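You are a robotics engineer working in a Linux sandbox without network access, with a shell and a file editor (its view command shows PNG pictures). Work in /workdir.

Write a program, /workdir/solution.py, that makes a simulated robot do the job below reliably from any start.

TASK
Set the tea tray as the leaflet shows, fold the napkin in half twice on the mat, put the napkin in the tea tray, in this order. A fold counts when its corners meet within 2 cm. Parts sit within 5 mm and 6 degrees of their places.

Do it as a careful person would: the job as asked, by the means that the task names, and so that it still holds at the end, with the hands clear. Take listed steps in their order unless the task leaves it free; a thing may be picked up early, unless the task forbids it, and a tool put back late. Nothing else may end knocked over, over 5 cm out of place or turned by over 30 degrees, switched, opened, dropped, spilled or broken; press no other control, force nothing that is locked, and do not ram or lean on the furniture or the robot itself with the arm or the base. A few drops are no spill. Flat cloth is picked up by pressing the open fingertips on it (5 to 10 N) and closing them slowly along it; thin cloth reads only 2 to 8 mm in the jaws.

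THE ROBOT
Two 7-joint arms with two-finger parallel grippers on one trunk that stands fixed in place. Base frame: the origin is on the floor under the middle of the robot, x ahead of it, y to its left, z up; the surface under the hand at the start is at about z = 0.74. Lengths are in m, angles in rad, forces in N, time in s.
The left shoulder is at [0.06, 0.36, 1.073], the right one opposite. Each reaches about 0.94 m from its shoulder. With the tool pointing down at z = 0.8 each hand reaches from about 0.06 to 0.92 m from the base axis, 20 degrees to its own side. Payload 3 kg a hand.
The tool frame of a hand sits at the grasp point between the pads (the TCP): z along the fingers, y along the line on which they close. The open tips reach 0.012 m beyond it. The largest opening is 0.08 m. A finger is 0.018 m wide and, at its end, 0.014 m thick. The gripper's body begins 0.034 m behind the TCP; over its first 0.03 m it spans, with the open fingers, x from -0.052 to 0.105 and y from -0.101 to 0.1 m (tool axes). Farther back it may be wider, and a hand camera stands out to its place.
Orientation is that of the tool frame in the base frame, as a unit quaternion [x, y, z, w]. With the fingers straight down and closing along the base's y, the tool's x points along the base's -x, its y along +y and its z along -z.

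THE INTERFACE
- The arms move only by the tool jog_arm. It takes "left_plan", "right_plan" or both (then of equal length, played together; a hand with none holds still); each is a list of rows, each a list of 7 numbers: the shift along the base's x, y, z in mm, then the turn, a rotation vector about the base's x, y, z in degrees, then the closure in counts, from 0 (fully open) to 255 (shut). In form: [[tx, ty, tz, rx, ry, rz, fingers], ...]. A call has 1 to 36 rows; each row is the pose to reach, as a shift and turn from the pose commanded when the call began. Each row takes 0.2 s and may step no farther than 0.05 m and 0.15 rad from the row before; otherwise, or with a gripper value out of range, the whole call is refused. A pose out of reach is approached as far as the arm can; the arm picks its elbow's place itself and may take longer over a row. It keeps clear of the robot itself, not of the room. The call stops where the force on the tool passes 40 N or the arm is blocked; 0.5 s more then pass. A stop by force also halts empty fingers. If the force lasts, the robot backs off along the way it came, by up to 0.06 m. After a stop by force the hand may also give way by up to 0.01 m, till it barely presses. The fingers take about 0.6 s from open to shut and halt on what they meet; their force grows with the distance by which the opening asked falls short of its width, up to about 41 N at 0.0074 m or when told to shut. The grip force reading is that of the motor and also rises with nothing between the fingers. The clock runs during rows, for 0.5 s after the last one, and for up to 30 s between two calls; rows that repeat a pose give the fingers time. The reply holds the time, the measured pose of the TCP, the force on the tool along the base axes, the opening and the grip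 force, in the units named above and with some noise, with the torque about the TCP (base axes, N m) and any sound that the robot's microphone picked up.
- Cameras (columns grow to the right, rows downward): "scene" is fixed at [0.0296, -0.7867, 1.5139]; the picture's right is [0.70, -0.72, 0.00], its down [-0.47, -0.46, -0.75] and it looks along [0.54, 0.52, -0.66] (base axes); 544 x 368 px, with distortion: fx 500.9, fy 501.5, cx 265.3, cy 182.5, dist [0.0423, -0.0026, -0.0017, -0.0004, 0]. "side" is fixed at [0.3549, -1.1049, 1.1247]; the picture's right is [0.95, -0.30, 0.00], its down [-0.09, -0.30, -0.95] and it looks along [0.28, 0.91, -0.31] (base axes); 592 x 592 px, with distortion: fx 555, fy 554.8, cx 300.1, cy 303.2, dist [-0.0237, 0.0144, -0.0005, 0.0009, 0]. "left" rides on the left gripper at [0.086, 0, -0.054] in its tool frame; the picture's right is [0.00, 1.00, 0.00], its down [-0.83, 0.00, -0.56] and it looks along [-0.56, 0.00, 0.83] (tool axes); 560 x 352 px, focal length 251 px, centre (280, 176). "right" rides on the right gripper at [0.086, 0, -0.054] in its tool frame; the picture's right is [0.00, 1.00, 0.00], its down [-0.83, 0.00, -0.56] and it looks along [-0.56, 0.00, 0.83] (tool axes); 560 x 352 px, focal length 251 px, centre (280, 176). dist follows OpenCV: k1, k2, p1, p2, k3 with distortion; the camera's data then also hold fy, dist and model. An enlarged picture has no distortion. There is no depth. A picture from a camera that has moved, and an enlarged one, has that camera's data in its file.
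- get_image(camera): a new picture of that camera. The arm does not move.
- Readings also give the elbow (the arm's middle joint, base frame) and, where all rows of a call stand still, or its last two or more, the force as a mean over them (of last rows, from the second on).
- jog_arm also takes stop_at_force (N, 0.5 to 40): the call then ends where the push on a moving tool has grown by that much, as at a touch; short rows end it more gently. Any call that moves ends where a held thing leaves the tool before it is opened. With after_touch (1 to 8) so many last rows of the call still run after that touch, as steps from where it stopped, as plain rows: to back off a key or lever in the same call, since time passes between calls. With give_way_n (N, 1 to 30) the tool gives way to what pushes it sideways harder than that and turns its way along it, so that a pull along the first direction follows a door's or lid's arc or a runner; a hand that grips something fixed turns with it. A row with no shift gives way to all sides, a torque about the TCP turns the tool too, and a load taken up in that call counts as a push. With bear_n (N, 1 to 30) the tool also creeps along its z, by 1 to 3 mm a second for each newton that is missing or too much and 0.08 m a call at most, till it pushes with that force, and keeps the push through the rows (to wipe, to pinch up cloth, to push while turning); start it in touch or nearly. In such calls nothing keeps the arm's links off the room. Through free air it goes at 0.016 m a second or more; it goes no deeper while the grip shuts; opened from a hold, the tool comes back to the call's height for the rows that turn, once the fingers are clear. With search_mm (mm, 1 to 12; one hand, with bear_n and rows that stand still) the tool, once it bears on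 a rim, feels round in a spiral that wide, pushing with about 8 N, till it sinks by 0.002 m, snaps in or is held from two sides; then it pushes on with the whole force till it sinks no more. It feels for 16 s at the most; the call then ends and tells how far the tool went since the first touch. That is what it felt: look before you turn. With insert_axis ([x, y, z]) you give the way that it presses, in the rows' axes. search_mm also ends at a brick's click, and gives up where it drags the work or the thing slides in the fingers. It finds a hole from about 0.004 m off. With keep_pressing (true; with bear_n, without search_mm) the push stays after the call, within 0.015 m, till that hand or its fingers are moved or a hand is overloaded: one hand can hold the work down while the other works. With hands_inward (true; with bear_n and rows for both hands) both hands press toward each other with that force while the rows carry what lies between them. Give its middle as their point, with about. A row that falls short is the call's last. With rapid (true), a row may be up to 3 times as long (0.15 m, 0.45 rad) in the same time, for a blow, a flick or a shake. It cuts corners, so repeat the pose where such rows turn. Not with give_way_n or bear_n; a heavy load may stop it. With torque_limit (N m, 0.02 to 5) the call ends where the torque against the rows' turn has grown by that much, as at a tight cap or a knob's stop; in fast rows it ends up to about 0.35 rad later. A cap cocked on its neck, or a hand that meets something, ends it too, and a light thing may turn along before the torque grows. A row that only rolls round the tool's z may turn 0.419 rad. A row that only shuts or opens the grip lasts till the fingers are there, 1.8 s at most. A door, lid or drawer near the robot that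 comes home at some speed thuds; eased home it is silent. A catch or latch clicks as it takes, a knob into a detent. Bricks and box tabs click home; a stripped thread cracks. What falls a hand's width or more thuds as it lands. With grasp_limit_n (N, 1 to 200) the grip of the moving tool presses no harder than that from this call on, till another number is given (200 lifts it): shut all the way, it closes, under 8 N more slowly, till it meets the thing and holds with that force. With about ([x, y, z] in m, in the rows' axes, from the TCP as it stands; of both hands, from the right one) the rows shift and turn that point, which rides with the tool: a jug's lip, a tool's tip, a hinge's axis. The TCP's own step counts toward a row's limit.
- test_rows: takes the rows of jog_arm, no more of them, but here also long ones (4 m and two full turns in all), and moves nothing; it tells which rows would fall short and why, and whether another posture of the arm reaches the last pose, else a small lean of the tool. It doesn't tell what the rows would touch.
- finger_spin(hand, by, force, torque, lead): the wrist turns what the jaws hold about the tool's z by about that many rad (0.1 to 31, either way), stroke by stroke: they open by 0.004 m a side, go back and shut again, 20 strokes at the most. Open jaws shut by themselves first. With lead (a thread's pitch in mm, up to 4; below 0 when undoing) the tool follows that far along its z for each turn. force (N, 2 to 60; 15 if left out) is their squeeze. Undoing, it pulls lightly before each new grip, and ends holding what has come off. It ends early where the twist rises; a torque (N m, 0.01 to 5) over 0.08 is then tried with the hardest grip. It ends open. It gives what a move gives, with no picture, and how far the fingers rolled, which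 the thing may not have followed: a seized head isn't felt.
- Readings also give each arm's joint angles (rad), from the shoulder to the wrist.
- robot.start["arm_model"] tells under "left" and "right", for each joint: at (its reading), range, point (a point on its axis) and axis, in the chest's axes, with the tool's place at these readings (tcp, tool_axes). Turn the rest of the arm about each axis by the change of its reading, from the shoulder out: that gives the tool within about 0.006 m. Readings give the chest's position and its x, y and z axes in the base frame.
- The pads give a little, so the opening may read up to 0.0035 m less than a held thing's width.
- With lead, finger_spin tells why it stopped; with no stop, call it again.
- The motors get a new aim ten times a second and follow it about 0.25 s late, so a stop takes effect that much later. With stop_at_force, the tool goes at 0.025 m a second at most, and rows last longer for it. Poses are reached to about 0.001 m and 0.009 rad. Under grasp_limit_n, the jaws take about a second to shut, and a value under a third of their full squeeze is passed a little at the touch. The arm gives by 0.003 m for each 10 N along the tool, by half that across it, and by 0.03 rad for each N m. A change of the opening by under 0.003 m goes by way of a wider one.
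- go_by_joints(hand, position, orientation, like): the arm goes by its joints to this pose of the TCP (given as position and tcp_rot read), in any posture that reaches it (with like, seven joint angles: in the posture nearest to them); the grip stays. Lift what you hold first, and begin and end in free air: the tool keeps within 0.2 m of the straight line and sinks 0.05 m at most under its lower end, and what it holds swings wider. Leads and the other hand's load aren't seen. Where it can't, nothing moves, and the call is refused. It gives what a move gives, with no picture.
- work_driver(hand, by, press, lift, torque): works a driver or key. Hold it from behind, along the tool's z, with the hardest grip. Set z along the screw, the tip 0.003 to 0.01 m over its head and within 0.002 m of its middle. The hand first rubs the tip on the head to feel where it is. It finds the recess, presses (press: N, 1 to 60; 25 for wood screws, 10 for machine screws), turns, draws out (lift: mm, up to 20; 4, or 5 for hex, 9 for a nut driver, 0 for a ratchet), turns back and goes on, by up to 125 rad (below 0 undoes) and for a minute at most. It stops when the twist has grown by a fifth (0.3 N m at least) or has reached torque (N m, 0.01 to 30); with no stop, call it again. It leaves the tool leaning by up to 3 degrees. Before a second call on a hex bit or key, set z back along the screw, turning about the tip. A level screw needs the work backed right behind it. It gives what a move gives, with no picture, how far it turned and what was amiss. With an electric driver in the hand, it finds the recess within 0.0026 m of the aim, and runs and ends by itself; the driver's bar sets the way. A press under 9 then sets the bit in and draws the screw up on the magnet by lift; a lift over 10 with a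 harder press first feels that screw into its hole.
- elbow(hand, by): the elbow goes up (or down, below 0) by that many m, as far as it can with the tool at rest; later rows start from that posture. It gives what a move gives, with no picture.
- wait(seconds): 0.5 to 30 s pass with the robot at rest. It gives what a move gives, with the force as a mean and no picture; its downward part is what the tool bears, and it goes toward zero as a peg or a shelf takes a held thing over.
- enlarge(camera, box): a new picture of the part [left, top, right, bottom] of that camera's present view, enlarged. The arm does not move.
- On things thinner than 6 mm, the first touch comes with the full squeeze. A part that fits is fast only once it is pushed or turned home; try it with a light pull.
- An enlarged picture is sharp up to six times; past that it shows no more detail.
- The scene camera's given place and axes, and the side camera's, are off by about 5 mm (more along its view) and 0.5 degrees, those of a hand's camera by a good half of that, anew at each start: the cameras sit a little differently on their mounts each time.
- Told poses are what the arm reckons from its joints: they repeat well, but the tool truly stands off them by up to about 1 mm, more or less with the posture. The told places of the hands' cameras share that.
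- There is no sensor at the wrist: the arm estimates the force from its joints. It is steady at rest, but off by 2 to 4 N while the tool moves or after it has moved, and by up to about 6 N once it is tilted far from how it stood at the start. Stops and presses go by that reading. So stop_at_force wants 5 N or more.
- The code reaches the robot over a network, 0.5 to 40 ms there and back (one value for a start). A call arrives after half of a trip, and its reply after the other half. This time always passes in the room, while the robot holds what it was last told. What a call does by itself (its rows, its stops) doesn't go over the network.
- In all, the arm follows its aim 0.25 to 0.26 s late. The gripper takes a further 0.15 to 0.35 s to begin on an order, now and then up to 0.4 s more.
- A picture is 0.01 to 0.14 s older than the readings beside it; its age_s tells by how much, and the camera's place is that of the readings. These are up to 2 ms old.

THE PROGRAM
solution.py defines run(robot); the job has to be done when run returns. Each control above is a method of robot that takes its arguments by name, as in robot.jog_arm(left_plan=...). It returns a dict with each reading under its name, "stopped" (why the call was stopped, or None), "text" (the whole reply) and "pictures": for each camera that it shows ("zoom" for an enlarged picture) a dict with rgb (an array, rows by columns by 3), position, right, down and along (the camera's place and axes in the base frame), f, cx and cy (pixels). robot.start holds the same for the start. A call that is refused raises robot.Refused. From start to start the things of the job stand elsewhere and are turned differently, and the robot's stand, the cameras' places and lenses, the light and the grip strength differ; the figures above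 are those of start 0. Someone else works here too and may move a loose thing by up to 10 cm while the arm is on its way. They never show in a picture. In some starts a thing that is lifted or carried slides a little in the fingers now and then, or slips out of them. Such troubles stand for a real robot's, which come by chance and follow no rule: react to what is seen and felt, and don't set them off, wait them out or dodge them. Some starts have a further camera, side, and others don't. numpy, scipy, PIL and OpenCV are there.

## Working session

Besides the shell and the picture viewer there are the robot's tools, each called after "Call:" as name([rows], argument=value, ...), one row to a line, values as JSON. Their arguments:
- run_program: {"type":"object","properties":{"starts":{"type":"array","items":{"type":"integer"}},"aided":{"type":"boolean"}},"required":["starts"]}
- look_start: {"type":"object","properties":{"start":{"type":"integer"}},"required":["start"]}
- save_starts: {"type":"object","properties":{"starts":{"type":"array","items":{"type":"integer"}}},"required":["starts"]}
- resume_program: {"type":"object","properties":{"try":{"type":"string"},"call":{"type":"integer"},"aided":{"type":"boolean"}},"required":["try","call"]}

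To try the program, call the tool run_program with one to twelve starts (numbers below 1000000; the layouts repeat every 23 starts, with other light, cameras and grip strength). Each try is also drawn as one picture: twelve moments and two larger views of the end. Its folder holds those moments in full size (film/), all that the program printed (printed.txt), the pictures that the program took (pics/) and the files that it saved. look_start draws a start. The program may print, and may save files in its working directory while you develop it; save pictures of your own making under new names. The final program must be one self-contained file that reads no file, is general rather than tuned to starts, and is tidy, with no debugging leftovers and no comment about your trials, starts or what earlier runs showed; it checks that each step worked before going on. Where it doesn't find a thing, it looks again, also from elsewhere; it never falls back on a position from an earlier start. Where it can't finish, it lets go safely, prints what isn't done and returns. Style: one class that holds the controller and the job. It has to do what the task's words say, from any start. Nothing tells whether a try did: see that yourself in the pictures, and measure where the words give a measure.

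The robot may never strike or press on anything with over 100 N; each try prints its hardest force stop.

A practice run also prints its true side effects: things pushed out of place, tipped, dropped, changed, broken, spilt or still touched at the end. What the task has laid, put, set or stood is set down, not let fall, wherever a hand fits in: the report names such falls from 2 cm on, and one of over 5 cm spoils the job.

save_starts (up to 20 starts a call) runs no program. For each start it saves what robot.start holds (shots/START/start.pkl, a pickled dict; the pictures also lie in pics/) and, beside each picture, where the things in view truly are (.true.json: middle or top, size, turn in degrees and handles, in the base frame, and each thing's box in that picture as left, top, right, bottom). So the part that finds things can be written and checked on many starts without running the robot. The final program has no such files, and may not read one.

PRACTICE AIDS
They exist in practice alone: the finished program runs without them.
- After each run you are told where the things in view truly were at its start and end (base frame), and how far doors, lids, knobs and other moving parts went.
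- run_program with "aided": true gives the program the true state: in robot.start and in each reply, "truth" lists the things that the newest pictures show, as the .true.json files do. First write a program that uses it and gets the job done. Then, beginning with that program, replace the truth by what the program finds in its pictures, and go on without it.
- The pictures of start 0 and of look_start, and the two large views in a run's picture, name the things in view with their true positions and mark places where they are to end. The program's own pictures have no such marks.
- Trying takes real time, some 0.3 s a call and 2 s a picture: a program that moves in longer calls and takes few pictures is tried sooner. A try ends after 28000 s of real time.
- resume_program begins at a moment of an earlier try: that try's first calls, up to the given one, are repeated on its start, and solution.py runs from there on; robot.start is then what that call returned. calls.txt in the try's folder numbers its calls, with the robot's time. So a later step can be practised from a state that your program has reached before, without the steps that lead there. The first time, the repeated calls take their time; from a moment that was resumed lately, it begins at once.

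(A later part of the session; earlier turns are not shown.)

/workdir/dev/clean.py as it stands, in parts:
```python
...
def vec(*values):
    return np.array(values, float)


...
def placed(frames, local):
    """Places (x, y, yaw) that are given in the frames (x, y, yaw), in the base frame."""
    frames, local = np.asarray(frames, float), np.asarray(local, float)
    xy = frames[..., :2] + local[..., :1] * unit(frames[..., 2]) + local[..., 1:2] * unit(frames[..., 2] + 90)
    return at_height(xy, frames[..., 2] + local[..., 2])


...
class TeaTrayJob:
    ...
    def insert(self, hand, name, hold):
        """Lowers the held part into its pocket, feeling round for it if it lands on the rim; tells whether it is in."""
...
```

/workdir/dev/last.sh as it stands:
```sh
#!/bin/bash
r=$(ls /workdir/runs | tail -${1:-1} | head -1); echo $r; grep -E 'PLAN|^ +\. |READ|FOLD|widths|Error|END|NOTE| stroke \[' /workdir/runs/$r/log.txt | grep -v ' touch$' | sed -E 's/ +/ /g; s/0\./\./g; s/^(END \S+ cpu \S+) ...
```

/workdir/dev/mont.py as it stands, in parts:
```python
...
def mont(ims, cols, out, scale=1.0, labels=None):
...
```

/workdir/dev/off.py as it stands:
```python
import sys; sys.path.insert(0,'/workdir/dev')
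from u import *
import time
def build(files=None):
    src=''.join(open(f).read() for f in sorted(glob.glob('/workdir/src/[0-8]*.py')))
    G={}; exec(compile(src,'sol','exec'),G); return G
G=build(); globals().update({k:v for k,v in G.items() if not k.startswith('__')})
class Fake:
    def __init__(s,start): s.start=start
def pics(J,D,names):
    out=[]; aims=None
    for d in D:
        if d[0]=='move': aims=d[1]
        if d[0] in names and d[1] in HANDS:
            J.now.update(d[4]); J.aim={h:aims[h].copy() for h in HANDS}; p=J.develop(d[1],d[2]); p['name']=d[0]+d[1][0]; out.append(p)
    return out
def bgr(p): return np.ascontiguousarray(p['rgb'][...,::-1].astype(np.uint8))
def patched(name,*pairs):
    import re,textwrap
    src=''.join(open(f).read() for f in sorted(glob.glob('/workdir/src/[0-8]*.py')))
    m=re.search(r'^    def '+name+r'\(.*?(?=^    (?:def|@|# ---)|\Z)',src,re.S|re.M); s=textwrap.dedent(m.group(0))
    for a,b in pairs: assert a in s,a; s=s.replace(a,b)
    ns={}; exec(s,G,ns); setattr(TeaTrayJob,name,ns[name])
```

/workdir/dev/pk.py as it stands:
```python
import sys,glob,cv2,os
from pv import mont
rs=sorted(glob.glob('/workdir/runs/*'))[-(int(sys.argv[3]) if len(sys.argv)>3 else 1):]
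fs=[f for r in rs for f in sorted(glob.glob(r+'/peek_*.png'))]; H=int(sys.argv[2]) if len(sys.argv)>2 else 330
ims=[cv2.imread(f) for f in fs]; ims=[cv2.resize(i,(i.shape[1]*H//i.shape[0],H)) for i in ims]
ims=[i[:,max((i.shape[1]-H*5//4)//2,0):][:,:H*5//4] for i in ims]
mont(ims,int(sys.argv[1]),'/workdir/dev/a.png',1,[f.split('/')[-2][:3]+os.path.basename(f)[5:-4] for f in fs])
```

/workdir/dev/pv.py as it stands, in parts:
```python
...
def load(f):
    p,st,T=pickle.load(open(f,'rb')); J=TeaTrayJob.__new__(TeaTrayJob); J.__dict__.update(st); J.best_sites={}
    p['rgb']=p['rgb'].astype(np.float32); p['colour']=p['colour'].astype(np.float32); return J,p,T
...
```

Call:
resume_program(try="094_start24", call=291, aided=true)

```text
start 24: the program ran to its end; ended at 582 s after 24 calls; force stops 0; side effects: none; picture: runs/096_start24/film.png
truly, at the start (base frame, m): tea tray middle [0.684, 0.455, 0.751], turned -78.0 degrees; tea caddy middle [0.867, -0.374, 0.776], turned -127.0 degrees; sugar tin middle [0.778, -0.447, 0.767], turned 17.0 degrees; milk powder tin middle [0.691, -0.345, 0.765], turned 46.0 degrees; enamel cup middle [0.565, -0.432, 0.771], turned 130.0 degrees; napkin middle [0.728, -0.033, 0.761], its own corners [[0.774, -0.114, 0.745], [0.736, -0.01, 0.744], [0.603, 0.085, 0.745], [0.727, -0.104, 0.744]], 29% lying open; mat top [0.73, -0.045, 0.743], turned 90.0 degrees; tea tray top [0.676, 0.492, 0.746], turned -78.0 degrees; tea tray leaflet middle [0.378, 0.017, 0.873], turned 91.0 degrees
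truly, at the end (base frame, m): tea tray middle [0.684, 0.455, 0.751], turned -78.0 degrees; tea caddy middle [0.804, 0.37, 0.782], turned -127.0 degrees; sugar tin middle [0.738, 0.357, 0.773], turned 47.0 degrees; milk powder tin middle [0.677, 0.344, 0.771], turned 48.0 degrees; enamel cup middle [0.611, 0.33, 0.777], turned 153.0 degrees; napkin middle [0.574, 0.493, 0.756], its own corners [[0.488, 0.435, 0.742], [0.482, 0.439, 0.746], [0.485, 0.443, 0.758], [0.49, 0.44, 0.741]], 25% lying open; mat top [0.73, -0.045, 0.743], turned 90.0 degrees; tea tray top [0.676, 0.492, 0.746], turned -78.0 degrees
```

```bash
cd /workdir/dev; ./last.sh; python3 pk.py 5 300
```

```text
096_start24
NOTE a max 16 top [.747 .069 .752] [[-5, 2, -3], [-1, -4, -4], [10, -1, -8]]
NOTE b max 15 top [.679 .05 .753] [[-4, 5, -2], [-3, -1, -4], [8, -1, -9]]
NOTE c max 13 top [.463 .291 .754] [[-7, 1, -3], [-5, -4, -5], [-1, -1, -13]]
NOTE d max 10 top [.455 .427 .751] [[-5, 2, -3], [-4, -3, -4], [1, -1, -10]]
 . l[.6327, .5387, .8163] F[-1.8, -.4, .0] w.0023 g14.6 left hand out of reach, approached as far as the arm can: row 4 (row 4: joint 7 at its end (1 is at the shoulder); short by .012 m and .017 rad)
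NOTE e max 13 top [.483 .443 .752] [[-5, -2, -5], [-2, -8, -10], [4, -5, -11]]
 . l[.6348, .5426, .8171] F[-1.1, -.1, -.3] w.0164 g.2 left hand out of reach, approached as far as the arm can: row 3 (row 3: joint 7 at its end (1 is at the shoulder); short by .004 m and .017 rad)
 . l[.636, .5433, .8176] F[-1.4, .1, .2] w.0164 g.0 left hand out of reach, approached as far as the arm can: row 1 (row 1: joint 7 at its end (1 is at the shoulder); short by .005 m and .0 rad)
NOTE f max 18 top [.485 .443 .758] [[-5, -2, -12], [-2, -8, -16], [2, -5, -17]]
END 582.0 cpu .8
```

View /workdir/dev/a.png

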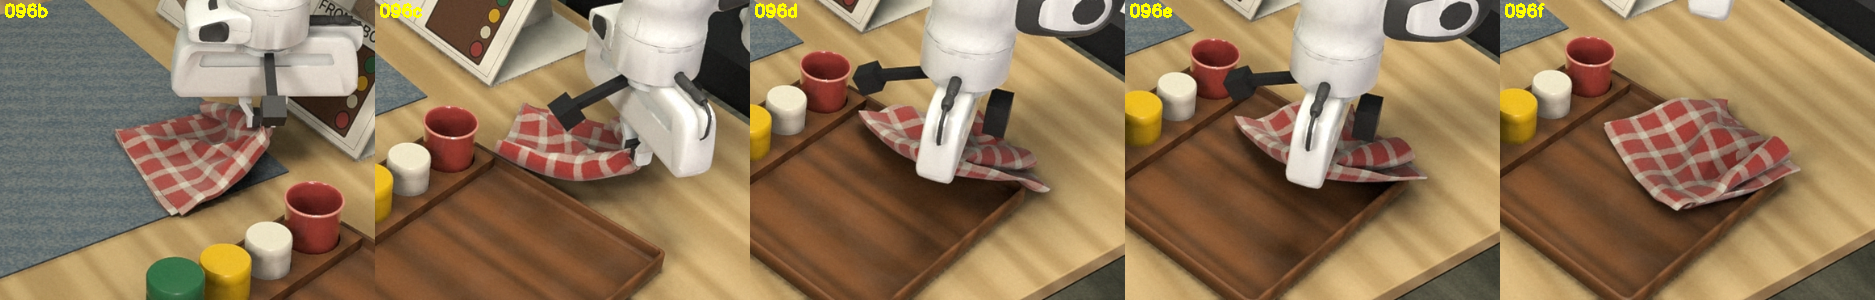

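```bash
cd /workdir/dev; ls -t *.py | head -30 | tr '\n' ' '; cat mkres.py ed.py; python3 - <<'E'
import glob,pickle,re
best={}
for r in sorted(glob.glob('/workdir/runs/0[5-8]*')):
    k=int(r.split('start')[1])%23; fs=sorted(glob.glob(r+'/p*.pkl'))
    if fs: best[k]=fs[-1]
for k in sorted(best): print(k,best[k][14:40],end='; ')
E
```

```text
clean.py x27.py lay.py x26.py pk.py x25.py x24.py x23.py x22.py states.py x20.py x21.py tail.py t41.py t40.py cz.py x14.py t39.py x13.py t38.py x7.py x12.py ed.py t37.py t36.py t35.py t34.py t33.py t32.py t31.py import sys,pickle,glob,base64,zlib
S=[]
for a in sys.argv[1:]:
    run,s,n=a.split(':'); fs=sorted(glob.glob(f'/workdir/runs/{run}_start{s}/p*look.pkl'))
    f=fs[int(n)] if n.startswith('-') else glob.glob(f'/workdir/runs/{run}_start{s}/p{int(n):03d}_*.pkl')[0]
    p,st,T=pickle.load(open(f,'rb')); st['_tag']=a; g=glob.glob(f.rsplit('/',1)[0]+'/fold'+f.split('/p')[-1][:3]+'.pkl'); st['_fold']=pickle.load(open(g[0],'rb')) if g else None
    S.append(st); print(f'{run}_start{s}',st['_calls'],st['now']['time'])
open('/workdir/dev/states.py','w').write('''
import base64,zlib
_STATES=pickle.loads(zlib.decompress(base64.b64decode(%r)))
def _restore(s):
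    st=min(_STATES,key=lambda st:sum(length(vec(*st['now'][h+'_position'])-s.now[h+'_position']) for h in HANDS)+.001*abs(st['now']['time']-s.now['time']))
    s.__dict__.update({k:v for k,v in st.items() if k!='now'}); _log('RESUMED',st['_tag'],st['now']['time'],s.now['time']); return st['_tag']
'''%base64.b64encode(zlib.compress(pickle.dumps(S))))
def sub(p,a,b):
    p='/workdir/src/'+p; s=open(p).read(); assert s.count(a)==1,(p,s.count(a),a); open(p,'w').write(s.replace(a,b))
def cut(p,a,b,new):
    p='/workdir/src/'+p; s=open(p).read(); i=s.index(a); j=s.index(b,i) if b else len(s); open(p,'w').write(s[:i]+new+s[j:])
0 080_start23/p091_quarter_l; 1 089_start24/p003_look.pkl; 2 080_start25/p080_halve_loo; 3 081_start3/p001_quarter_lo; 4 050_start4/p014_lay.pkl; 5 080_start28/p076_halve_lay; 6 062_start6/p033_quarter_lo; 7 080_start30/p082_halve_lay; 9 080_start32/p081_halve_lay; 10 080_start33/p076_halve_lay; 12 054_start12/p066_lay.pkl; 13 080_start36/p077_free_corn; 15 053_start15/p028_look.pkl; 16 058_start16/p015_lay.pkl; 17 080_start40/p093_halve_lay; 19 080_start42/p079_free_corn; 20 062_start20/p040_stow_lay.; 21 080_start44/p055_seat_sear; 
```

```bash
cd /workdir; cat src/5_tins.py; grep -n -B3 -A28 "seat \[enamel" runs/080_start44/log.txt | cut -c1-170 | head -70
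```

```text
    # ---------------------------------------------------------------- setting the tray

    def set_tray(self):
        for _ in range(3):
            for name in PARTS:
                self.seat(name)
            if self.tray_is_set():
                return
        raise RuntimeError("the parts do not stay in their pockets")

    def seated(self, name):
        return name in self.parts and length(self.parts[name][:2] - self.pocket(name)) < 0.0055

    def tray_is_set(self):
        """Looks at the tray, from more sides if need be; a part that doesn't show in its pocket counts as lost."""
        unseen = set(PARTS)
        for shift in ((0.05, 0), (0.1, 0.09), (0.1, -0.09)):
            picture = self.look_at_tray(shift)
            sightings = {name: self.find_part(picture, name, self.pocket(name), 0.006) for name in unseen}
            unseen = {name for name, found in sightings.items() if not found or length(found[1][:2] - self.pocket(name)) > 0.0055}
            if not unseen:
                return True
        self.parts = {name: foot for name, foot in self.parts.items() if name not in unseen}
        return False

    def seat(self, name):
        """Brings one part into its pocket, by way of a free spot if the hand at the tray can't reach it."""
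        for attempt in range(12):
            if name not in self.parts:
                self.search(attempt)
            elif self.seated(name):
                return
            else:
                hand, target = self.tray_hand, at_height(self.pocket(name), TRAY_FLOOR_Z)
                room, hold, grip = self.plan_carry(hand, name, target)
                far = length(self.parts[name][:2] - SHOULDER[hand][:2]) > 0.74
                if room < 0.003 or (far and abs(hold[1]) > 15) or self.parts[name][1] * SIDE[hand] < -0.26:
                    target = self.relay_spot(name)
                    options = [(*self.plan_carry(side, name, target), side) for side in HANDS
                               if self.parts[name][1] * SIDE[side] > -0.26]
                    room, hold, grip, hand = max(options, key=lambda option: option[0])
                if room < -0.008:
                    del self.parts[name]
                elif self.pick(hand, name, grip):
                    self.put(hand, name, hold, target)
        raise RuntimeError(f"the {name} is not in its pocket")

    def search(self, attempt=0):
        """Looks over the whole table again for the tray and the loose parts, from another side at each attempt."""
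        pictures, yaw = [], (0, -35, 35)[attempt % 3]
        for ahead, lean in ((0.46, -14), (0.6, 0)):
            self.travel({hand: pose((ahead, 0.29 * SIDE[hand]), 1.17, yaw * SIDE[hand], (lean, 0)) for hand in HANDS})
            pictures += [self.picture(hand) for hand in HANDS]
        self.find_loose_things(pictures)

    def look_at_tray(self, shift=(0.0, 0.0)):
        """Finds the tray anew, looking at a point that is shifted from its middle; returns the picture."""
        for attempt in range(3):
            target = self.tray[:2] + shift @ axes(self.tray[2])
            picture = self.view([self.tray_hand], target, self.outline(self.tray, TRAY_HALF, 4)[0], 0.44, enlarged=False)
            score, place = self.fit_tray(picture, self.tray, 0.006, 2)
            if score > 0.5:
                self.place_tray(place)
            if score > 0.5 or self.find_tray([picture]):
                return picture
            self.search(attempt)
        raise RuntimeError("the tray was not found")

    def grips(self, hand, name, foot, depths, tilts, spare):
        """Grips on the part standing at `foot`, by depth, tilt and yaw, and the room that each leaves."""
        radius, height, _ = PARTS[name]
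        depth, tilt, yaw = np.meshgrid(depths, tilts, np.arange(-210, 211, 7.5), indexing="ij")
        poses = pose(foot, foot[2] + height - depth, yaw, tilt[..., None] * unit(yaw), min(80, 2000 * radius + spare))
        room = np.minimum(self.slack({hand: poses}, [name]), self.slack({hand: shifted(poses, z=0.06)}, [name]))
        palm = 0.031 - depth * np.cos(np.radians(tilt)) - radius * abs(np.sin(np.radians(tilt)))
        return poses, np.where(palm > 0.002, np.minimum(room, 0.02), -1)

    def plan_carry(self, hand, name, target):
        """The hold (depth, tilt) that suits both where the part stands and the target, its room, and the grip."""
        depths, tilts = vec(0.012, 0.016, 0.02), np.arange(-40, 41, 5.0)
        poses, here = self.grips(hand, name, self.parts[name], depths, tilts, 20)
        _, there = self.grips(hand, name, target, depths, tilts, 12)
        yaws = poses[0, 0, :, 3]
        room = np.minimum(here[..., None], there[..., None, :])
        worth = (room + 0.15 * (here[..., None] + there[..., None, :]) + 0.5 * depths[:, None, None, None]
                 - 0.0002 * abs(tilts + 2)[:, None, None]
                 - 1.5e-5 * (abs(yaws[:, None] - yaws) + abs(yaws[:, None] - self.aim[hand][3])))
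        best = np.unravel_index(np.argmax(worth), worth.shape)
        return room[best], (depths[best[0]], tilts[best[1]]), poses[best[:3]]

    def relay_spot(self, name):
        """A free and level spot that both hands reach."""
        radius, height, _ = PARTS[name]
        spots = self.plane(self.table.mean(0), (self.table[1] - self.table[0]) / 2 - 0.06, 0.02, TABLE_Z).reshape(-1, 3)
        spots = spots[abs(spots[:, 1]) < 0.23]
        mat_edge = (abs((spots[:, :2] - self.mat[:2]) @ axes(self.mat[2]).T) - self.mat_half).max(1)
        free = self.room(spots + UP * 0.02, [name]) - radius - 0.025
        if len(self.napkin):
            free = np.minimum(free, length(spots[:, None, :2] - self.napkin).min(1) - radius - 0.025)
        keep = (abs(mat_edge) > radius + 0.006) & (free > -0.015) & (length(spots - self.parts[name]) > 0.04)
        spots, free = spots[keep], free[keep]
        if not len(spots):
            raise RuntimeError("there is no free spot on the table")
        yaws = np.arange(-180, 181, 30)
        poses = pose(spots[:, None], TABLE_Z + height - 0.016, yaws)
        reach = [self.slack({hand: poses}, [name]).max(1) for hand in HANDS]
        far = np.max([length(spots[:, :2] - SHOULDER[hand][:2]) for hand in HANDS], 0)
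        worth = np.minimum(free, 0.025) + np.minimum(np.min(reach, 0), 0.02) - 0.03 * abs(far - 0.62)
        spot = spots[np.argmax(worth)]
        return at_height(spot, self.ground(spot[:2]))

    def sight(self, hand, grip, above, z, angle):
        """A pose above the grip from which the camera sees the place under it, at height z, at that angle to the tool."""
        high, tilt = shifted(grip, z=above), grip[4:6] @ unit(grip[3])
        eye = self.turn(high).apply(CAMERA_PLACE)
        ahead = -eye[:2] @ unit(grip[3]) - (high[2] + eye[2] - z) * np.tan(np.radians(angle + tilt))
        shares = np.linspace(0, 1, 9)
        options = shifted(high, shares[:, None] * ahead * unit(grip[3]))
        return self.within_reach(hand, options[np.argmax(np.minimum(self.slack({hand: options}), 0.008) + 0.01 * shares)])

    def pick(self, hand, name, grip):
        """Looks at the part from above it, takes it and lifts it; tells whether the hand has it."""
        (radius, height, _), expected = PARTS[name], self.parts[name]
        goals = {hand: self.sight(hand, grip, 0.1, expected[2] + height, 16)}
        if length(self.aim[OTHER[hand]][:2] - grip[:2]) < 0.3:
            goals[OTHER[hand]] = self.rest(OTHER[hand])
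        if not self.travel(goals, low=0.86):
            return False
        found = self.find_part(self.picture(hand), name, expected)
        if not found:
            del self.parts[name]
            return False
        self.parts[name], moved = found[1], found[1] - expected
        if length(moved) > 0.008:
            return False
        grip = shifted(grip, moved, moved[2])
        if self.move({hand: [shifted(grip, z=0.075), shifted(grip, z=0.04)]}, 0.12) or self.move({hand: [grip]}, 0.05):
            self.rise([hand])
            return False
        self.set_fingers({hand: 0}, grasp_limit_n=22)
        if abs(self.width(hand) - 2 * radius) > 0.007:
            self.set_fingers({hand: 80})
            self.rise([hand])
            return False
        self.load[hand] = name
        self.move({hand: [shifted(self.aim[hand], z=0.025)]}, 0.05)
        return self.still_holds(hand)

    def still_holds(self, hand):
        """Tells whether the hand still has its part; if not, the part counts as lost."""
        name = self.load[hand]
        if abs(self.width(hand) - 2 * PARTS[name][0]) < 0.007:
            return True
        self.load[hand] = None
        self.parts.pop(name, None)
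        self.rise([hand], 0.05)
        self.set_fingers({hand: 80})
        return False

    def hold_over(self, hand, name, hold, target):
        """The pose in which the held part stands on the target."""
        poses, room = self.grips(hand, name, target, *hold, 12)
        return shifted(poses.reshape(-1, 7)[np.argmax(room - 1.5e-5 * abs(poses[..., 3] - self.aim[hand][3]))], opening=0)

    def carry(self, hand, goal, hold):
        """Takes the held part to the goal over the other parts; tells whether it got there."""
        goals = {hand: goal}
        if length(self.aim[OTHER[hand]][:2] - goal[:2]) < 0.35:
            goals[OTHER[hand]] = self.rest(OTHER[hand])
        arrived = self.travel(goals, 0.18, 0.83 + PARTS[self.load[hand]][1] - hold[0])
        return self.still_holds(hand) and arrived

    def put(self, hand, name, hold, target):
        """Sets the held part down at the target, which is its pocket or a free spot; failing that, wherever it can stand."""
        spots = [target, self.parts[name]]
        if target[2] == TRAY_FLOOR_Z:
            if self.insert(hand, name, hold):
                self.release(hand, name, at_height(self.pocket(name), TRAY_FLOOR_Z))
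            elif self.load[hand]:
                spots[0] = self.relay_spot(name)
        for spot in spots:
            if not self.load[hand]:
                return
            down = self.hold_over(hand, name, hold, spot)
            if self.carry(hand, shifted(down, z=0.09), hold):
                if not self.move({hand: [shifted(down, z=0.025)]}, 0.09):
                    self.touch(hand, down[2] - 0.006)
                if self.still_holds(hand):
                    self.release(hand, name, spot)
        if self.load[hand]:
            raise RuntimeError(f"there is no clear way for the {name}")

    def insert(self, hand, name, hold):
        """Lowers the held part into its pocket, feeling round for it if it lands on the rim; tells whether it is in."""
        for _ in range(3):
            down = self.hold_over(hand, name, hold, at_height(self.pocket(name), TRAY_FLOOR_Z))
            if not self.carry(hand, self.sight(hand, down, 0.13, POCKET_RIM_Z, 12), hold):
                return False
            score, place = self.fit_tray(self.picture(hand), self.tray, 0.006, 2)
            if score < 0.5:
                self.look_at_tray()
                continue
            self.place_tray(place)
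            down = self.hold_over(hand, name, hold, at_height(self.pocket(name), TRAY_FLOOR_Z))
            if not self.carry(hand, shifted(down, z=0.085), hold):
                return False
            if not self.move({hand: [shifted(down, z=0.03)]}, 0.06):
                self.touch(hand, down[2] - 0.004)
                met = self.aim[hand][2]
                if 0.007 < met - down[2] < 0.028:
                    self.play({hand: np.array([self.aim[hand]] * 4)}, bear_n=7, search_mm=4, insert_axis=[0, 0, -1])
                if self.aim[hand][2] < max(down[2] + 0.007, met - 0.01):
                    return self.still_holds(hand)
            self.rise([hand])
            self.still_holds(hand)
            break
        return False

    def release(self, hand, name, foot):
        """Lets go of the part, rises and sees that it stayed; one that clings to a finger is pressed off."""
        radius, height, _ = PARTS[name]
        self.set_fingers({hand: 2000 * radius + 12})
        down = self.aim[hand]
        self.load[hand], self.parts[name] = None, foot
        for _ in range(3):
            self.rise([hand], 0.075)
            picture = self.picture(hand)
            if self.find_part(picture, name, foot, 0.008):
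                return
            between = self.plane(self.aim[hand], (0.008, 0.008), 0.004, self.aim[hand][2] - 0.015) - at_height(radius * unit(down[3]), 0)
            if not np.nanmean(self.sample(dict(picture, clear=picture["clear"] | True), self.part_pixels(picture, name)[0], between)) > 0.8:
                break
            self.move({hand: [shifted(down, z=0.02)]}, 0.05)
            self.touch(hand, down[2] - 0.009, 22)
        if foot[2] != TRAY_FLOOR_Z:
            del self.parts[name]
68-              -> insert True
69- 144.8 #88       release [left, milk powder tin, [0.6012, 0.4231, 0.746]] 
70-                  pic p023_put_release left 
71: 147.2 #91   seat [enamel cup] 
72- 147.2 #91     pick [right, enamel cup, [0.7196, -0.4237, 0.782, 45.0, 0.0, 0.0, 79.0]] 
73-                pic p024_seat_pick right 
74-                . r[0.7193, -0.4227, 0.782] F[0.5, 0.4, -0.9] w0.0576 g22.1 
75-            -> pick True
76- 156.3 #97     put [right, enamel cup, [0.0200, 0.0000], [0.626, 0.004, 0.743]] 
77-                . r[0.6624, -0.1604, 0.8742] F[-1.0, 0.8, -0.1] w0.0245 g0.1 stopped in row 11 (right hand): the held thing left the tool; the commanded pose is now th
78- 164.8 #101     search [1] 
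79-           JOINTS go_by_joints right [0.6, -0.4, -0.4, 2.1, -0.1, 1.6, -0.3] [0.2, -0.3, -0.0, 2.1, 0.0, 1.6, -0.5] None
80-                pic p025_seat_search left 
81-                pic p026_seat_search right 
82-                pic p027_seat_search left 
83-                pic p028_seat_search right 
84- 172.2 #108     pick [right, enamel cup, [0.6907, -0.2908, 0.785, 37.5, 0.0, 0.0, 79.0]] 
85-                pic p029_seat_pick right 
86-                . r[0.6901, -0.2907, 0.7843] F[-0.4, 1.8, -0.3] w0.0574 g21.3 
87-            -> pick True
88- 182.8 #114     put [right, enamel cup, [0.0200, 0.0000], [0.626, 0.004, 0.743]] 
89-                . r[0.6264, 0.0045, 0.8088] F[-2.0, 1.3, 1.0] w0.0151 g0.0 stopped in row 1 (right hand): the held thing left the tool; the commanded pose is now the m
90- 193.2 #119     search [3] 
91-                pic p030_seat_search left 
92-                pic p031_seat_search right 
93-                pic p032_seat_search left 
94-                pic p033_seat_search right 
95- 197.9 #125     pick [left, enamel cup, [0.6348, -0.0107, 0.793, 0.0, 0.0, 0.0, 79.0]] 
96-                pic p034_seat_pick left 
97-                . l[0.6353, -0.0082, 0.7923] F[0.5, -0.3, 0.7] w0.0581 g21.3 
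98-            -> pick True
99- 209.0 #131     put [left, enamel cup, [0.0120, 0.0000], [0.6062, 0.4788, 0.746]] 
```

```bash
cd /workdir; sed -n '99,175p' runs/080_start44/log.txt | grep -v " pic " | cut -c1-165; python3 - <<'E'
import pickle,glob
for f in sorted(glob.glob('/workdir/runs/080_start44/p0[3-5]*.pkl'))[::2]:
    p,st,T=pickle.load(open(f,'rb')); c=T['enamel cup']; print(f[-24:],c['centre'],c['tilt'],st['parts'].get('enamel cup'))
E
```

```text
 209.0 #131     put [left, enamel cup, [0.0120, 0.0000], [0.6062, 0.4788, 0.746]] 
 209.0 #131       insert [left, enamel cup, [0.0120, 0.0000]] 
                  . l[0.6011, 0.478, 0.8113] F[-0.4, -1.1, -0.2] w0.0581 g21.7 touch
                  . l[0.6014, 0.4795, 0.811] F[-0.8, -2.5, 6.1] w0.0581 g21.2 the left tool went since the first touch: [0.0001, 0.0014, -0.0003]
              -> insert False
                . l[0.6053, 0.0242, 0.7922] F[0.8, -1.7, -0.5] w0.0581 g21.3 touch
 243.5 #141       release [left, enamel cup, [0.606, 0.024, 0.743]] 
 246.2 #144     pick [left, enamel cup, [0.606, 0.024, 0.793, 37.5, 0.0, 0.0, 79.0]] 
                . l[0.6046, 0.0227, 0.7927] F[-0.5, 0.3, -0.1] w0.0581 g21.1 
            -> pick True
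 254.6 #150     put [left, enamel cup, [0.0120, 0.0000], [0.6007, 0.4785, 0.746]] 
 254.6 #150       insert [left, enamel cup, [0.0120, 0.0000]] 
                  . l[0.6006, 0.4784, 0.8117] F[-0.6, -0.1, 0.3] w0.0581 g21.7 touch
                  . l[0.6004, 0.4791, 0.8113] F[-1.3, -2.3, 5.8] w0.0581 g21.8 the left tool went since the first touch: [-0.0004, 0.001, -0.0001]
              -> insert False
                . l[0.6252, -0.0165, 0.7929] F[-0.5, -0.1, 0.3] w0.0581 g21.5 touch
 288.5 #160       release [left, enamel cup, [0.626, -0.016, 0.743]] 
 291.2 #163     pick [left, enamel cup, [0.626, -0.016, 0.793, 37.5, 0.0, 0.0, 79.0]] 
                . l[0.6251, -0.0149, 0.7931] F[0.3, -1.8, 0.4] w0.0581 g21.2 
            -> pick True
 299.3 #169     put [left, enamel cup, [0.0120, 0.0000], [0.6008, 0.4782, 0.746]] 
 299.3 #169       insert [left, enamel cup, [0.0120, 0.0000]] 
                  . l[0.5997, 0.4785, 0.8119] F[-0.8, -1.6, 0.2] w0.0581 g21.7 touch
                  . l[0.6001, 0.4802, 0.8119] F[-1.7, -0.9, 5.3] w0.0581 g21.7 the left tool went since the first touch: [0.0002, 0.0016, -0.0001]
              -> insert False
                . l[0.6063, 0.0238, 0.7932] F[-1.2, -0.3, 0.1] w0.0581 g21.6 touch
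 333.4 #179       release [left, enamel cup, [0.606, 0.024, 0.743]] 
 336.1 #182     pick [left, enamel cup, [0.606, 0.024, 0.793, 37.5, 0.0, 0.0, 79.0]] 
                . l[0.6046, 0.0246, 0.7923] F[0.3, -0.4, -1.5] w0.0581 g21.9 
            -> pick True
 344.3 #188     put [left, enamel cup, [0.0120, 0.0000], [0.5998, 0.4785, 0.746]] 
 344.3 #188       insert [left, enamel cup, [0.0120, 0.0000]] 
                  . l[0.601, 0.4791, 0.8303] F[1.0, -0.3, 1.0] w0.058 g21.5 touch
              -> insert False
                . l[0.6262, -0.0158, 0.8136] F[-1.0, -1.1, -1.0] w0.058 g21.3 touch
 359.2 #197       release [left, enamel cup, [0.626, -0.016, 0.743]] 
 361.9 #200     pick [left, enamel cup, [0.626, -0.016, 0.793, 37.5, 0.0, 0.0, 79.0]] 
            -> pick False
 363.3 #202     search [9] 
 368.2 #208     pick [left, enamel cup, [0.6229, -0.0155, 0.793, 0.0, 0.0, 0.0, 79.0]] 
                . l[0.623, -0.0139, 0.7932] F[-0.8, -0.7, 0.9] w0.0571 g20.4 
            -> pick True
 378.9 #214     put [left, enamel cup, [0.0120, 0.0000], [0.6064, 0.4792, 0.746]] 
 378.9 #214       insert [left, enamel cup, [0.0120, 0.0000]] 
                  . l[0.6278, 0.1309, 0.8941] F[0.7, 0.3, -0.1] w0.0274 g0.1 stopped in row 8 (left hand): the held thing left the tool; the commanded pose is now th
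              -> insert False
 386.5 #218     search [11] 
 391.4 #224 clear_hands [] 
  File "solution.py", line 1834, in run
    try: job.run()
         ~~~~~~~^^
  File "solution.py", line 1876, in _run
    try: s.survey(); s.set_tray(); s.place_napkin(); s.set_tray(); _log('DONE')
                     ~~~~~~~~~~^^
  File "solution.py", line 814, in set_tray
    self.seat(name)
t44/p030_seat_search.pkl [0.633, -0.01, 0.774] 0 None
t44/p032_seat_search.pkl [0.633, -0.01, 0.774] 0 None
art44/p034_seat_pick.pkl [0.633, -0.01, 0.774] 0 [ 0.6348  -0.01065  0.743  ]
t44/p036_put_release.pkl [0.604, 0.022, 0.774] 0 [0.606 0.024 0.743]
rt44/p038_put_insert.pkl [0.63, 0.502, 0.908] 0 [0.605  0.0234 0.743 ]
art44/p040_seat_pick.pkl [0.624, -0.017, 0.774] 0 [ 0.626 -0.016  0.743]
t44/p042_put_release.pkl [0.604, 0.022, 0.774] 0 [0.606 0.024 0.743]
rt44/p044_put_insert.pkl [0.629, 0.504, 0.887] 3 [0.6054 0.0241 0.743 ]
art44/p046_seat_pick.pkl [0.622, -0.016, 0.774] 0 [ 0.626 -0.016  0.743]
t44/p048_seat_search.pkl [0.622, -0.016, 0.774] 0 None
t44/p050_seat_search.pkl [0.622, -0.016, 0.774] 0 None
t44/p052_seat_search.pkl [0.62, -0.014, 0.774] 0 None
t44/p054_seat_search.pkl [0.62, -0.014, 0.774] 0 None
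```

```bash
cd /workdir/dev; python3 - <<'E'
import pickle,glob,numpy as np,cv2
from clean import *
from pv import mont
ims=[]
for f in sorted(glob.glob('/workdir/runs/080_start44/p0*insert.pkl')):
    p,st,T=pickle.load(open(f,'rb')); t=T['tea tray']; print(f[-20:],t['centre'],t['yaw'],st['tray'].round(4),placed(vec(*t['centre'][:2],t['yaw']),(.107,-.0968,0)).round(4),st['load'],st['aim']['left'].round(3),T['enamel cup']['centre'])
    ims.append(p['rgb'][...,::-1].copy())
mont(ims[-6:],3,'a.png',1,list('abcdef'))
E
ls ../runs/080_start44/film | head -20
```

```text
/p012_put_insert.pkl [0.687, 0.353, 0.751] 158.0 [  0.6863   0.3543 157.725 ] [  0.6241   0.4828 158.    ] {'left': 'tea caddy', 'right': None} [  0.577   0.276   0.929 -45.      0.      0.      0.   ] [0.718, -0.422, 0.771]
/p017_put_insert.pkl [0.687, 0.353, 0.751] 158.0 [  0.6884   0.3541 157.925 ] [  0.6241   0.4828 158.    ] {'left': 'sugar tin', 'right': None} [ 0.63   0.404  0.919 37.5   -7.934 -6.088  0.   ] [0.718, -0.422, 0.771]
/p022_put_insert.pkl [0.687, 0.353, 0.751] 158.0 [  0.6886   0.3545 157.675 ] [  0.6241   0.4828 158.    ] {'left': 'milk powder tin', 'right': None} [ 0.634  0.449  0.915 37.5    0.     0.     0.   ] [0.718, -0.422, 0.771]
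/p035_put_insert.pkl [0.687, 0.353, 0.751] 158.0 [  0.6687   0.3487 157.8   ] [  0.6241   0.4828 158.    ] {'left': 'enamel cup', 'right': None} [ 0.637  0.503  0.926 37.5    0.     0.     0.   ] [0.636, 0.501, 0.907]
/p038_put_insert.pkl [0.687, 0.353, 0.751] 158.0 [  0.6632   0.3485 157.825 ] [  0.6241   0.4828 158.    ] {'left': 'enamel cup', 'right': None} [ 0.632  0.502  0.926 37.5    0.     0.     0.   ] [0.63, 0.502, 0.908]
/p041_put_insert.pkl [0.687, 0.353, 0.751] 158.0 [  0.6635   0.3482 157.875 ] [  0.6241   0.4828 158.    ] {'left': 'enamel cup', 'right': None} [ 0.632  0.502  0.926 37.5    0.     0.     0.   ] [0.63, 0.501, 0.907]
/p044_put_insert.pkl [0.687, 0.353, 0.751] 158.0 [  0.6622   0.3484 157.775 ] [  0.6241   0.4828 158.    ] {'left': 'enamel cup', 'right': None} [ 0.631  0.502  0.926 37.5    0.     0.     0.   ] [0.629, 0.504, 0.887]
00_0s.png
01_27s.png
02_49s.png
03_66s.png
04_88s.png
05_114s.png
06_139s.png
07_177s.png
08_208s.png
09_263s.png
10_342s.png
11_397s.png
```

View /workdir/dev/a.png

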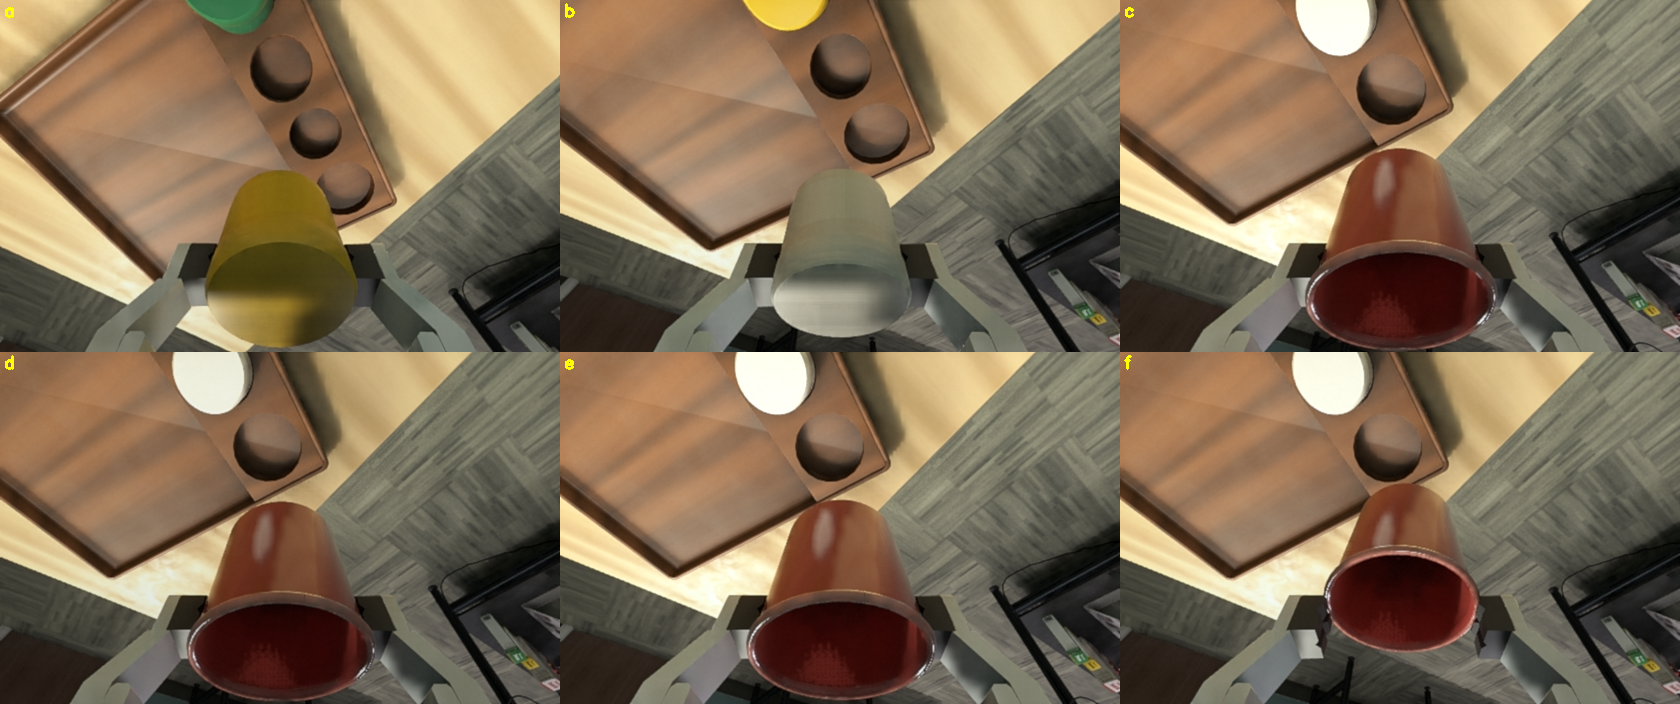

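```bash
cd /workdir; cat src/4_survey.py | sed -n '95,281p'
```

```text
        foot = fronts > np.percentile(fronts, 99.7, axis=0) - 0.012
        best = np.argmax(foot.sum(0))
        frame = axes(angles[best])
        ends = np.percentile(cloud[foot[:, best]] @ frame[1], (0, 100))
        middle = vec(np.percentile(fronts[:, best], 99.7) + 0.002, ends.mean()) @ frame
        self.leaflet = vec(*middle, angles[best], max(0.21, np.diff(ends)[0] / 2))

    def leaflet_pixels(self, picture):
        """The pixels that the leaflet covers."""
        back = (LEAFLET_TOP_Z - TABLE_Z) * np.tan(LEAFLET_SLOPE)
        section = [(0.004, TABLE_Z), (0.01 - back, LEAFLET_TOP_Z + 0.005), (-0.02 - back, LEAFLET_TOP_Z + 0.005),
                   (-LEAFLET_DEPTH, TABLE_Z)]
        corners = np.array([at_height(self.leaflet[:2] + vec(front, side * (self.leaflet[3] + 0.008)) @ axes(self.leaflet[2]), z)
                            for front, z in section for side in (-1, 1)])
        return self.covered(picture, corners)

    def covered(self, picture, corners):
        """The pixels that the convex body with these corners covers."""
        shares = np.linspace(0, 1, 12)[:, None, None, None]
        points = (shares * corners[:, None] + (1 - shares) * corners).reshape(-1, 3)
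        origin, frame = self.camera(picture)
        points = points[(points - origin) @ frame[:, 2] > 0.02]
        mask = np.zeros(picture["clear"].shape, np.uint8)
        if len(points):
            cv2.fillConvexPoly(mask, cv2.convexHull(self.pixels(picture, points).astype(np.int32)), 1)
        return mask > 0

    def find_loose_things(self, pictures):
        if not self.find_tray(pictures):
            raise RuntimeError("the tray was not found")
        self.tray_hand = "left" if self.tray[1] > 0 else "right"
        for name in [name for name in PARTS if not self.seated(name)]:
            sightings = list(filter(None, (self.find_part(picture, name) for picture in pictures)))
            self.parts.pop(name, None)
            if sightings:
                places = np.array([foot for _, foot in sightings])
                agree = length(places[:, None] - places) < 0.015
                best = np.argmax(agree @ [score for score, _ in sightings])
                self.parts[name] = np.median(places[agree[best]], 0)
        points = self.plane(self.mat, self.mat_half + 0.1, 0.004, MAT_Z + 0.01)
        seen = np.array([self.sample(picture, self.napkin_pixels(picture), points) for picture in pictures])
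        cloth = self.blobs(self.share(seen > 0.5, seen[..., None]) > 0.55)
        if cloth:
            self.napkin = points[cloth[0]][::5, :2]

    def napkin_pixels(self, picture):
        """The pixels that show the napkin: its red checks and the white between them, which the tray's sheen resembles."""
        red, blue, light = np.moveaxis(picture["colour"].astype(np.float32), -1, 0)
        scale = picture["f"] / (picture["position"][2] - MAT_Z)
        checks = (red > 0.55) & (blue > 0.08) & ~self.leaflet_pixels(picture)
        near = self.morph(checks, cv2.MORPH_DILATE, np.ceil(0.016 * scale))
        weight, level = (cv2.GaussianBlur(checks * layer, (0, 0), 0.008 * scale) for layer in (1.0, red + light))
        tray = self.covered(picture, at_height(self.outline(self.tray, TRAY_HALF, 2)[0], TRAY_RIM_Z))
        bright = red + light + tray * (3 * blue - 0.76) > level / (weight + 1e-6) - 0.3
        cloth = checks | (near & bright & (blue > 0.13) & (red - 0.5 * blue > -0.37))
        return self.morph(self.morph(cloth, cv2.MORPH_CLOSE, np.ceil(0.002 * scale)), cv2.MORPH_OPEN, np.ceil(0.002 * scale))

    def find_tray(self, pictures):
        """Looks for the tray anywhere on the table."""
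        step = 0.005
        points = self.plane(self.table.mean(0), (self.table[1] - self.table[0]) / 2 + 0.05, step, POCKET_RIM_Z)
        colours = self.overhead(pictures, points)
        red, blue = colours[..., 0], colours[..., 1]
        brown = (red > -0.03) & (red < 0.45) & (blue > -0.5) & ((red + blue > 0.11) | (red > 0.15))
        evidence = self.share(brown, colours) - 0.4 * np.isfinite(red).any(0)
        offsets = self.plane(vec(0, 0), (0.22, 0.22), step, 0)[..., :2]
        guesses = []
        for angle in range(0, 90, 4):
            shape = (abs(offsets @ axes(angle).T) < TRAY_HALF.mean()).all(-1)
            scores = signal.fftconvolve(evidence, shape, "same")
            guesses.append((scores.max(), *points.reshape(-1, 3)[scores.argmax(), :2], angle))
        guess = vec(*max(guesses)[1:])
        nearest = sorted(pictures, key=lambda p: -np.isfinite(self.sample(p, p["clear"], self.plane(guess, TRAY_HALF, 0.02, TABLE_Z))).sum()
                         / length(p["position"] - at_height(guess, TABLE_Z)) ** 0.5)
        fits = [self.fit_tray(nearest[0], guess + vec(0, 0, turn), 0.024, 6) for turn in (0, 90, 180, 270)]
        score, place = max(fits, key=lambda fit: fit[0])
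        if score > 0.3:
            self.place_tray(place)
        return score > 0.3

    def place_tray(self, place):
        """Takes the tray's new place; the parts in its pockets go with it."""
        inside = [name for name in PARTS if self.seated(name)]
        self.tray, self.best_sites = place, {}
        self.parts.update({name: at_height(self.pocket(name), TRAY_FLOOR_Z) for name in inside})

    def fit_tray(self, picture, guess, reach, swing):
        """Lays the tray's rim and pockets on the picture's edges; returns how well they fit, and where."""
        rim, rim_normals = self.outline(vec(0, 0, 0), TRAY_HALF - 0.0005, 20)
        ring = unit(np.arange(0, 360, 12))
        points = np.concatenate([rim] + [pocket + (radius + 0.0017) * ring for radius, _, pocket in PARTS.values()]
                                + [np.c_[np.full(20, 0.0695), np.linspace(-0.125, 0.125, 20)]])
        normals = np.concatenate([rim_normals] + [ring] * len(PARTS) + [np.tile([1.0, 0.0], (20, 1))])
        z = np.where(np.arange(len(points)) < len(rim), TRAY_RIM_Z, POCKET_RIM_Z)
        standing = [[*(foot + UP * share * PARTS[name][1]), 1.25 * PARTS[name][0]] for name, foot in self.parts.items()
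                    for share in (0.3, 0.8) if name not in self.load.values()]
        if standing:
            picture = dict(picture, clear=picture["clear"] & ~self.hidden(picture, np.array(standing)))
        scale = picture["f"] / length(picture["position"] - at_height(guess, TABLE_Z))

        def scores(places, light, gap):
            cos, sin = unit(places[:, 2]).T[..., None]
            sides = [np.stack([places[:, :1] + x * cos - y * sin, places[:, 1:2] + x * sin + y * cos], -1)
                     for x, y in ((points + gap * normals).T, (points - gap * normals).T)]
            outer, inner = (self.sample(picture, light, at_height(side, z)) for side in sides)
            steps = np.tanh(abs(outer - inner) / 0.15)
            return np.nansum(steps, 1) / np.maximum(np.isfinite(steps).sum(1), 60)

        best = guess
        for blur, reach, swing in ((0.0015, reach, swing), (0.001, 0.004, 1.5), (0.0006, 0.0012, 0.4)):
            light = cv2.GaussianBlur(np.log(picture["rgb"].mean(2) + 4), (0, 0), max(0.6, blur * scale))
            shifts = np.linspace(-reach, reach, 2 * max(4, int(reach / 0.002)) + 1)
            places = best + np.stack(grid(shifts, shifts, np.linspace(-swing, swing, 2 * max(4, int(swing)) + 1)), -1)
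            found = scores(places, light, max(1.5 * blur, 0.8 / scale))
            best = places[np.argmax(found)]
        return found.max(), best

    def pocket(self, name):
        return self.tray[:2] + vec(*PARTS[name][2]) @ axes(self.tray[2])

    @staticmethod
    def part_pixels(picture, name):
        """The pixels that have the part's colour, and those that may be it with a sheen on it."""
        red, blue, _ = np.moveaxis(picture["colour"], -1, 0)
        own = {"tea caddy": (red < -0.4) & (blue < 0.13),
               "sugar tin": (blue < -0.21) & (abs(red) < 0.2),
               "milk powder tin": (abs(red + 0.12) < 0.1) & (abs(blue - 0.245) < 0.115),
               "enamel cup": red > 0.25}[name]
        offsets, towards = picture["colour"][..., :2] - PAPER_COLOUR, PART_COLOURS[name] - PAPER_COLOUR
        shares = np.clip(offsets @ towards / (towards @ towards + 1e-6), 0, 1)
        return own, own | (length(offsets - shares[..., None] * towards) < 0.12)

    def find_part(self, picture, name, near=None, reach=0.14):
        """Where the picture shows that part standing upright, found by its round top: (score, foot) or None."""
        radius, height, _ = PARTS[name]
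        own, shiny = self.part_pixels(picture, name)
        printed = self.leaflet_pixels(picture)
        if name in self.parts:
            printed &= ~self.hidden(picture, np.array([[*(self.parts[name] + UP * height), radius + 0.01]]))
        points = self.plane(self.table.mean(0), (self.table[1] - self.table[0]) / 2 + 0.03, 0.0025, MAT_Z + height)
        spans = length(self.plane(vec(0, 0), (0.025, 0.025), 0.0025, 0))
        disc = (spans < radius - 0.0045) & (spans >= (0.018 if name == "enamel cup" else 0))

        def filled(mask, drop):
            found = self.sample(picture, mask & ~printed, points - UP * drop)
            seen, inside = (cv2.filter2D(np.float32(layer), -1, disc / disc.sum()) for layer in (found >= 0, found > 0.5))
            return inside / np.maximum(seen, 0.75)

        coloured = np.maximum(filled(own, 0), filled(own, 0.6 * height))
        likely, matt = filled(own, 0) > 0.86, name in ("tea caddy", "sugar tin")
        if matt or reach < 0.02:
            likely |= (filled(shiny, 0) > 0.7) & (coloured > 0.25)
        if near is not None:
            likely &= length(points[..., :2] - near[:2]) < reach
        if not likely.any():
            return None
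        scale = picture["f"] / (picture["position"][2] - MAT_Z - height)
        logs = cv2.GaussianBlur(np.log(picture["rgb"] + 4), (0, 0), max(0.6, 0.0006 * scale))
        ring, gap = unit(np.arange(0, 360, 7.5)), max(0.001, 1 / scale)

        def scores(circles, z):
            outer, inner, around = (at_height(circles[:, None, :2] + (circles[:, None, 2:] + by) * ring, z)
                                    for by in (gap, -gap, 0.006))
            steps = np.tanh(abs(self.sample(picture, logs, outer) - self.sample(picture, logs, inner)).max(-1) / 0.25)
            behind = normed(circles[:, :2] - picture["position"][:2]) @ ring.T > 0.1
            spill = np.nan_to_num(self.sample(picture, own, around)) * behind
            facing = np.clip((normed(picture["position"] - inner)[..., :2] * ring).sum(-1) / 0.3 - 0.3, 0, 1)
            bare = facing * np.nan_to_num(1 - self.sample(picture, own, inner - UP * 0.5 * height))
            return np.nansum(steps - 0.7 * spill - 0.9 * matt * bare, 1) / np.maximum(np.isfinite(steps).sum(1), 40)

        some = slice(None, None, 1 + likely.sum() // 20000)
        circles = at_height(points[likely][some], radius - 0.0007)
        best = circles[np.argmax(scores(circles, MAT_Z + height) + 0.15 * coloured[likely][some])]
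        floor = self.ground(best[:2])
        for span in (0.006, 0.0012):
            shifts = np.linspace(-span, span, 13)
            circles = best + np.stack(grid(shifts, shifts, np.linspace(-0.001, 0.001, 5)), -1)
            found = scores(circles, floor + height)
            best = circles[np.argmax(found)]
        return (found.max(), at_height(best, floor)) if found.max() > 0.4 else None

    def ground(self, xy):
        """The height on which a part stands at that place."""
        if self.tray is not None and (abs((xy - self.tray[:2]) @ axes(self.tray[2]).T) < TRAY_HALF).all():
            return TRAY_FLOOR_Z
        return MAT_Z if (abs((xy - self.mat[:2]) @ axes(self.mat[2]).T) < self.mat_half).all() else TABLE_Z
```

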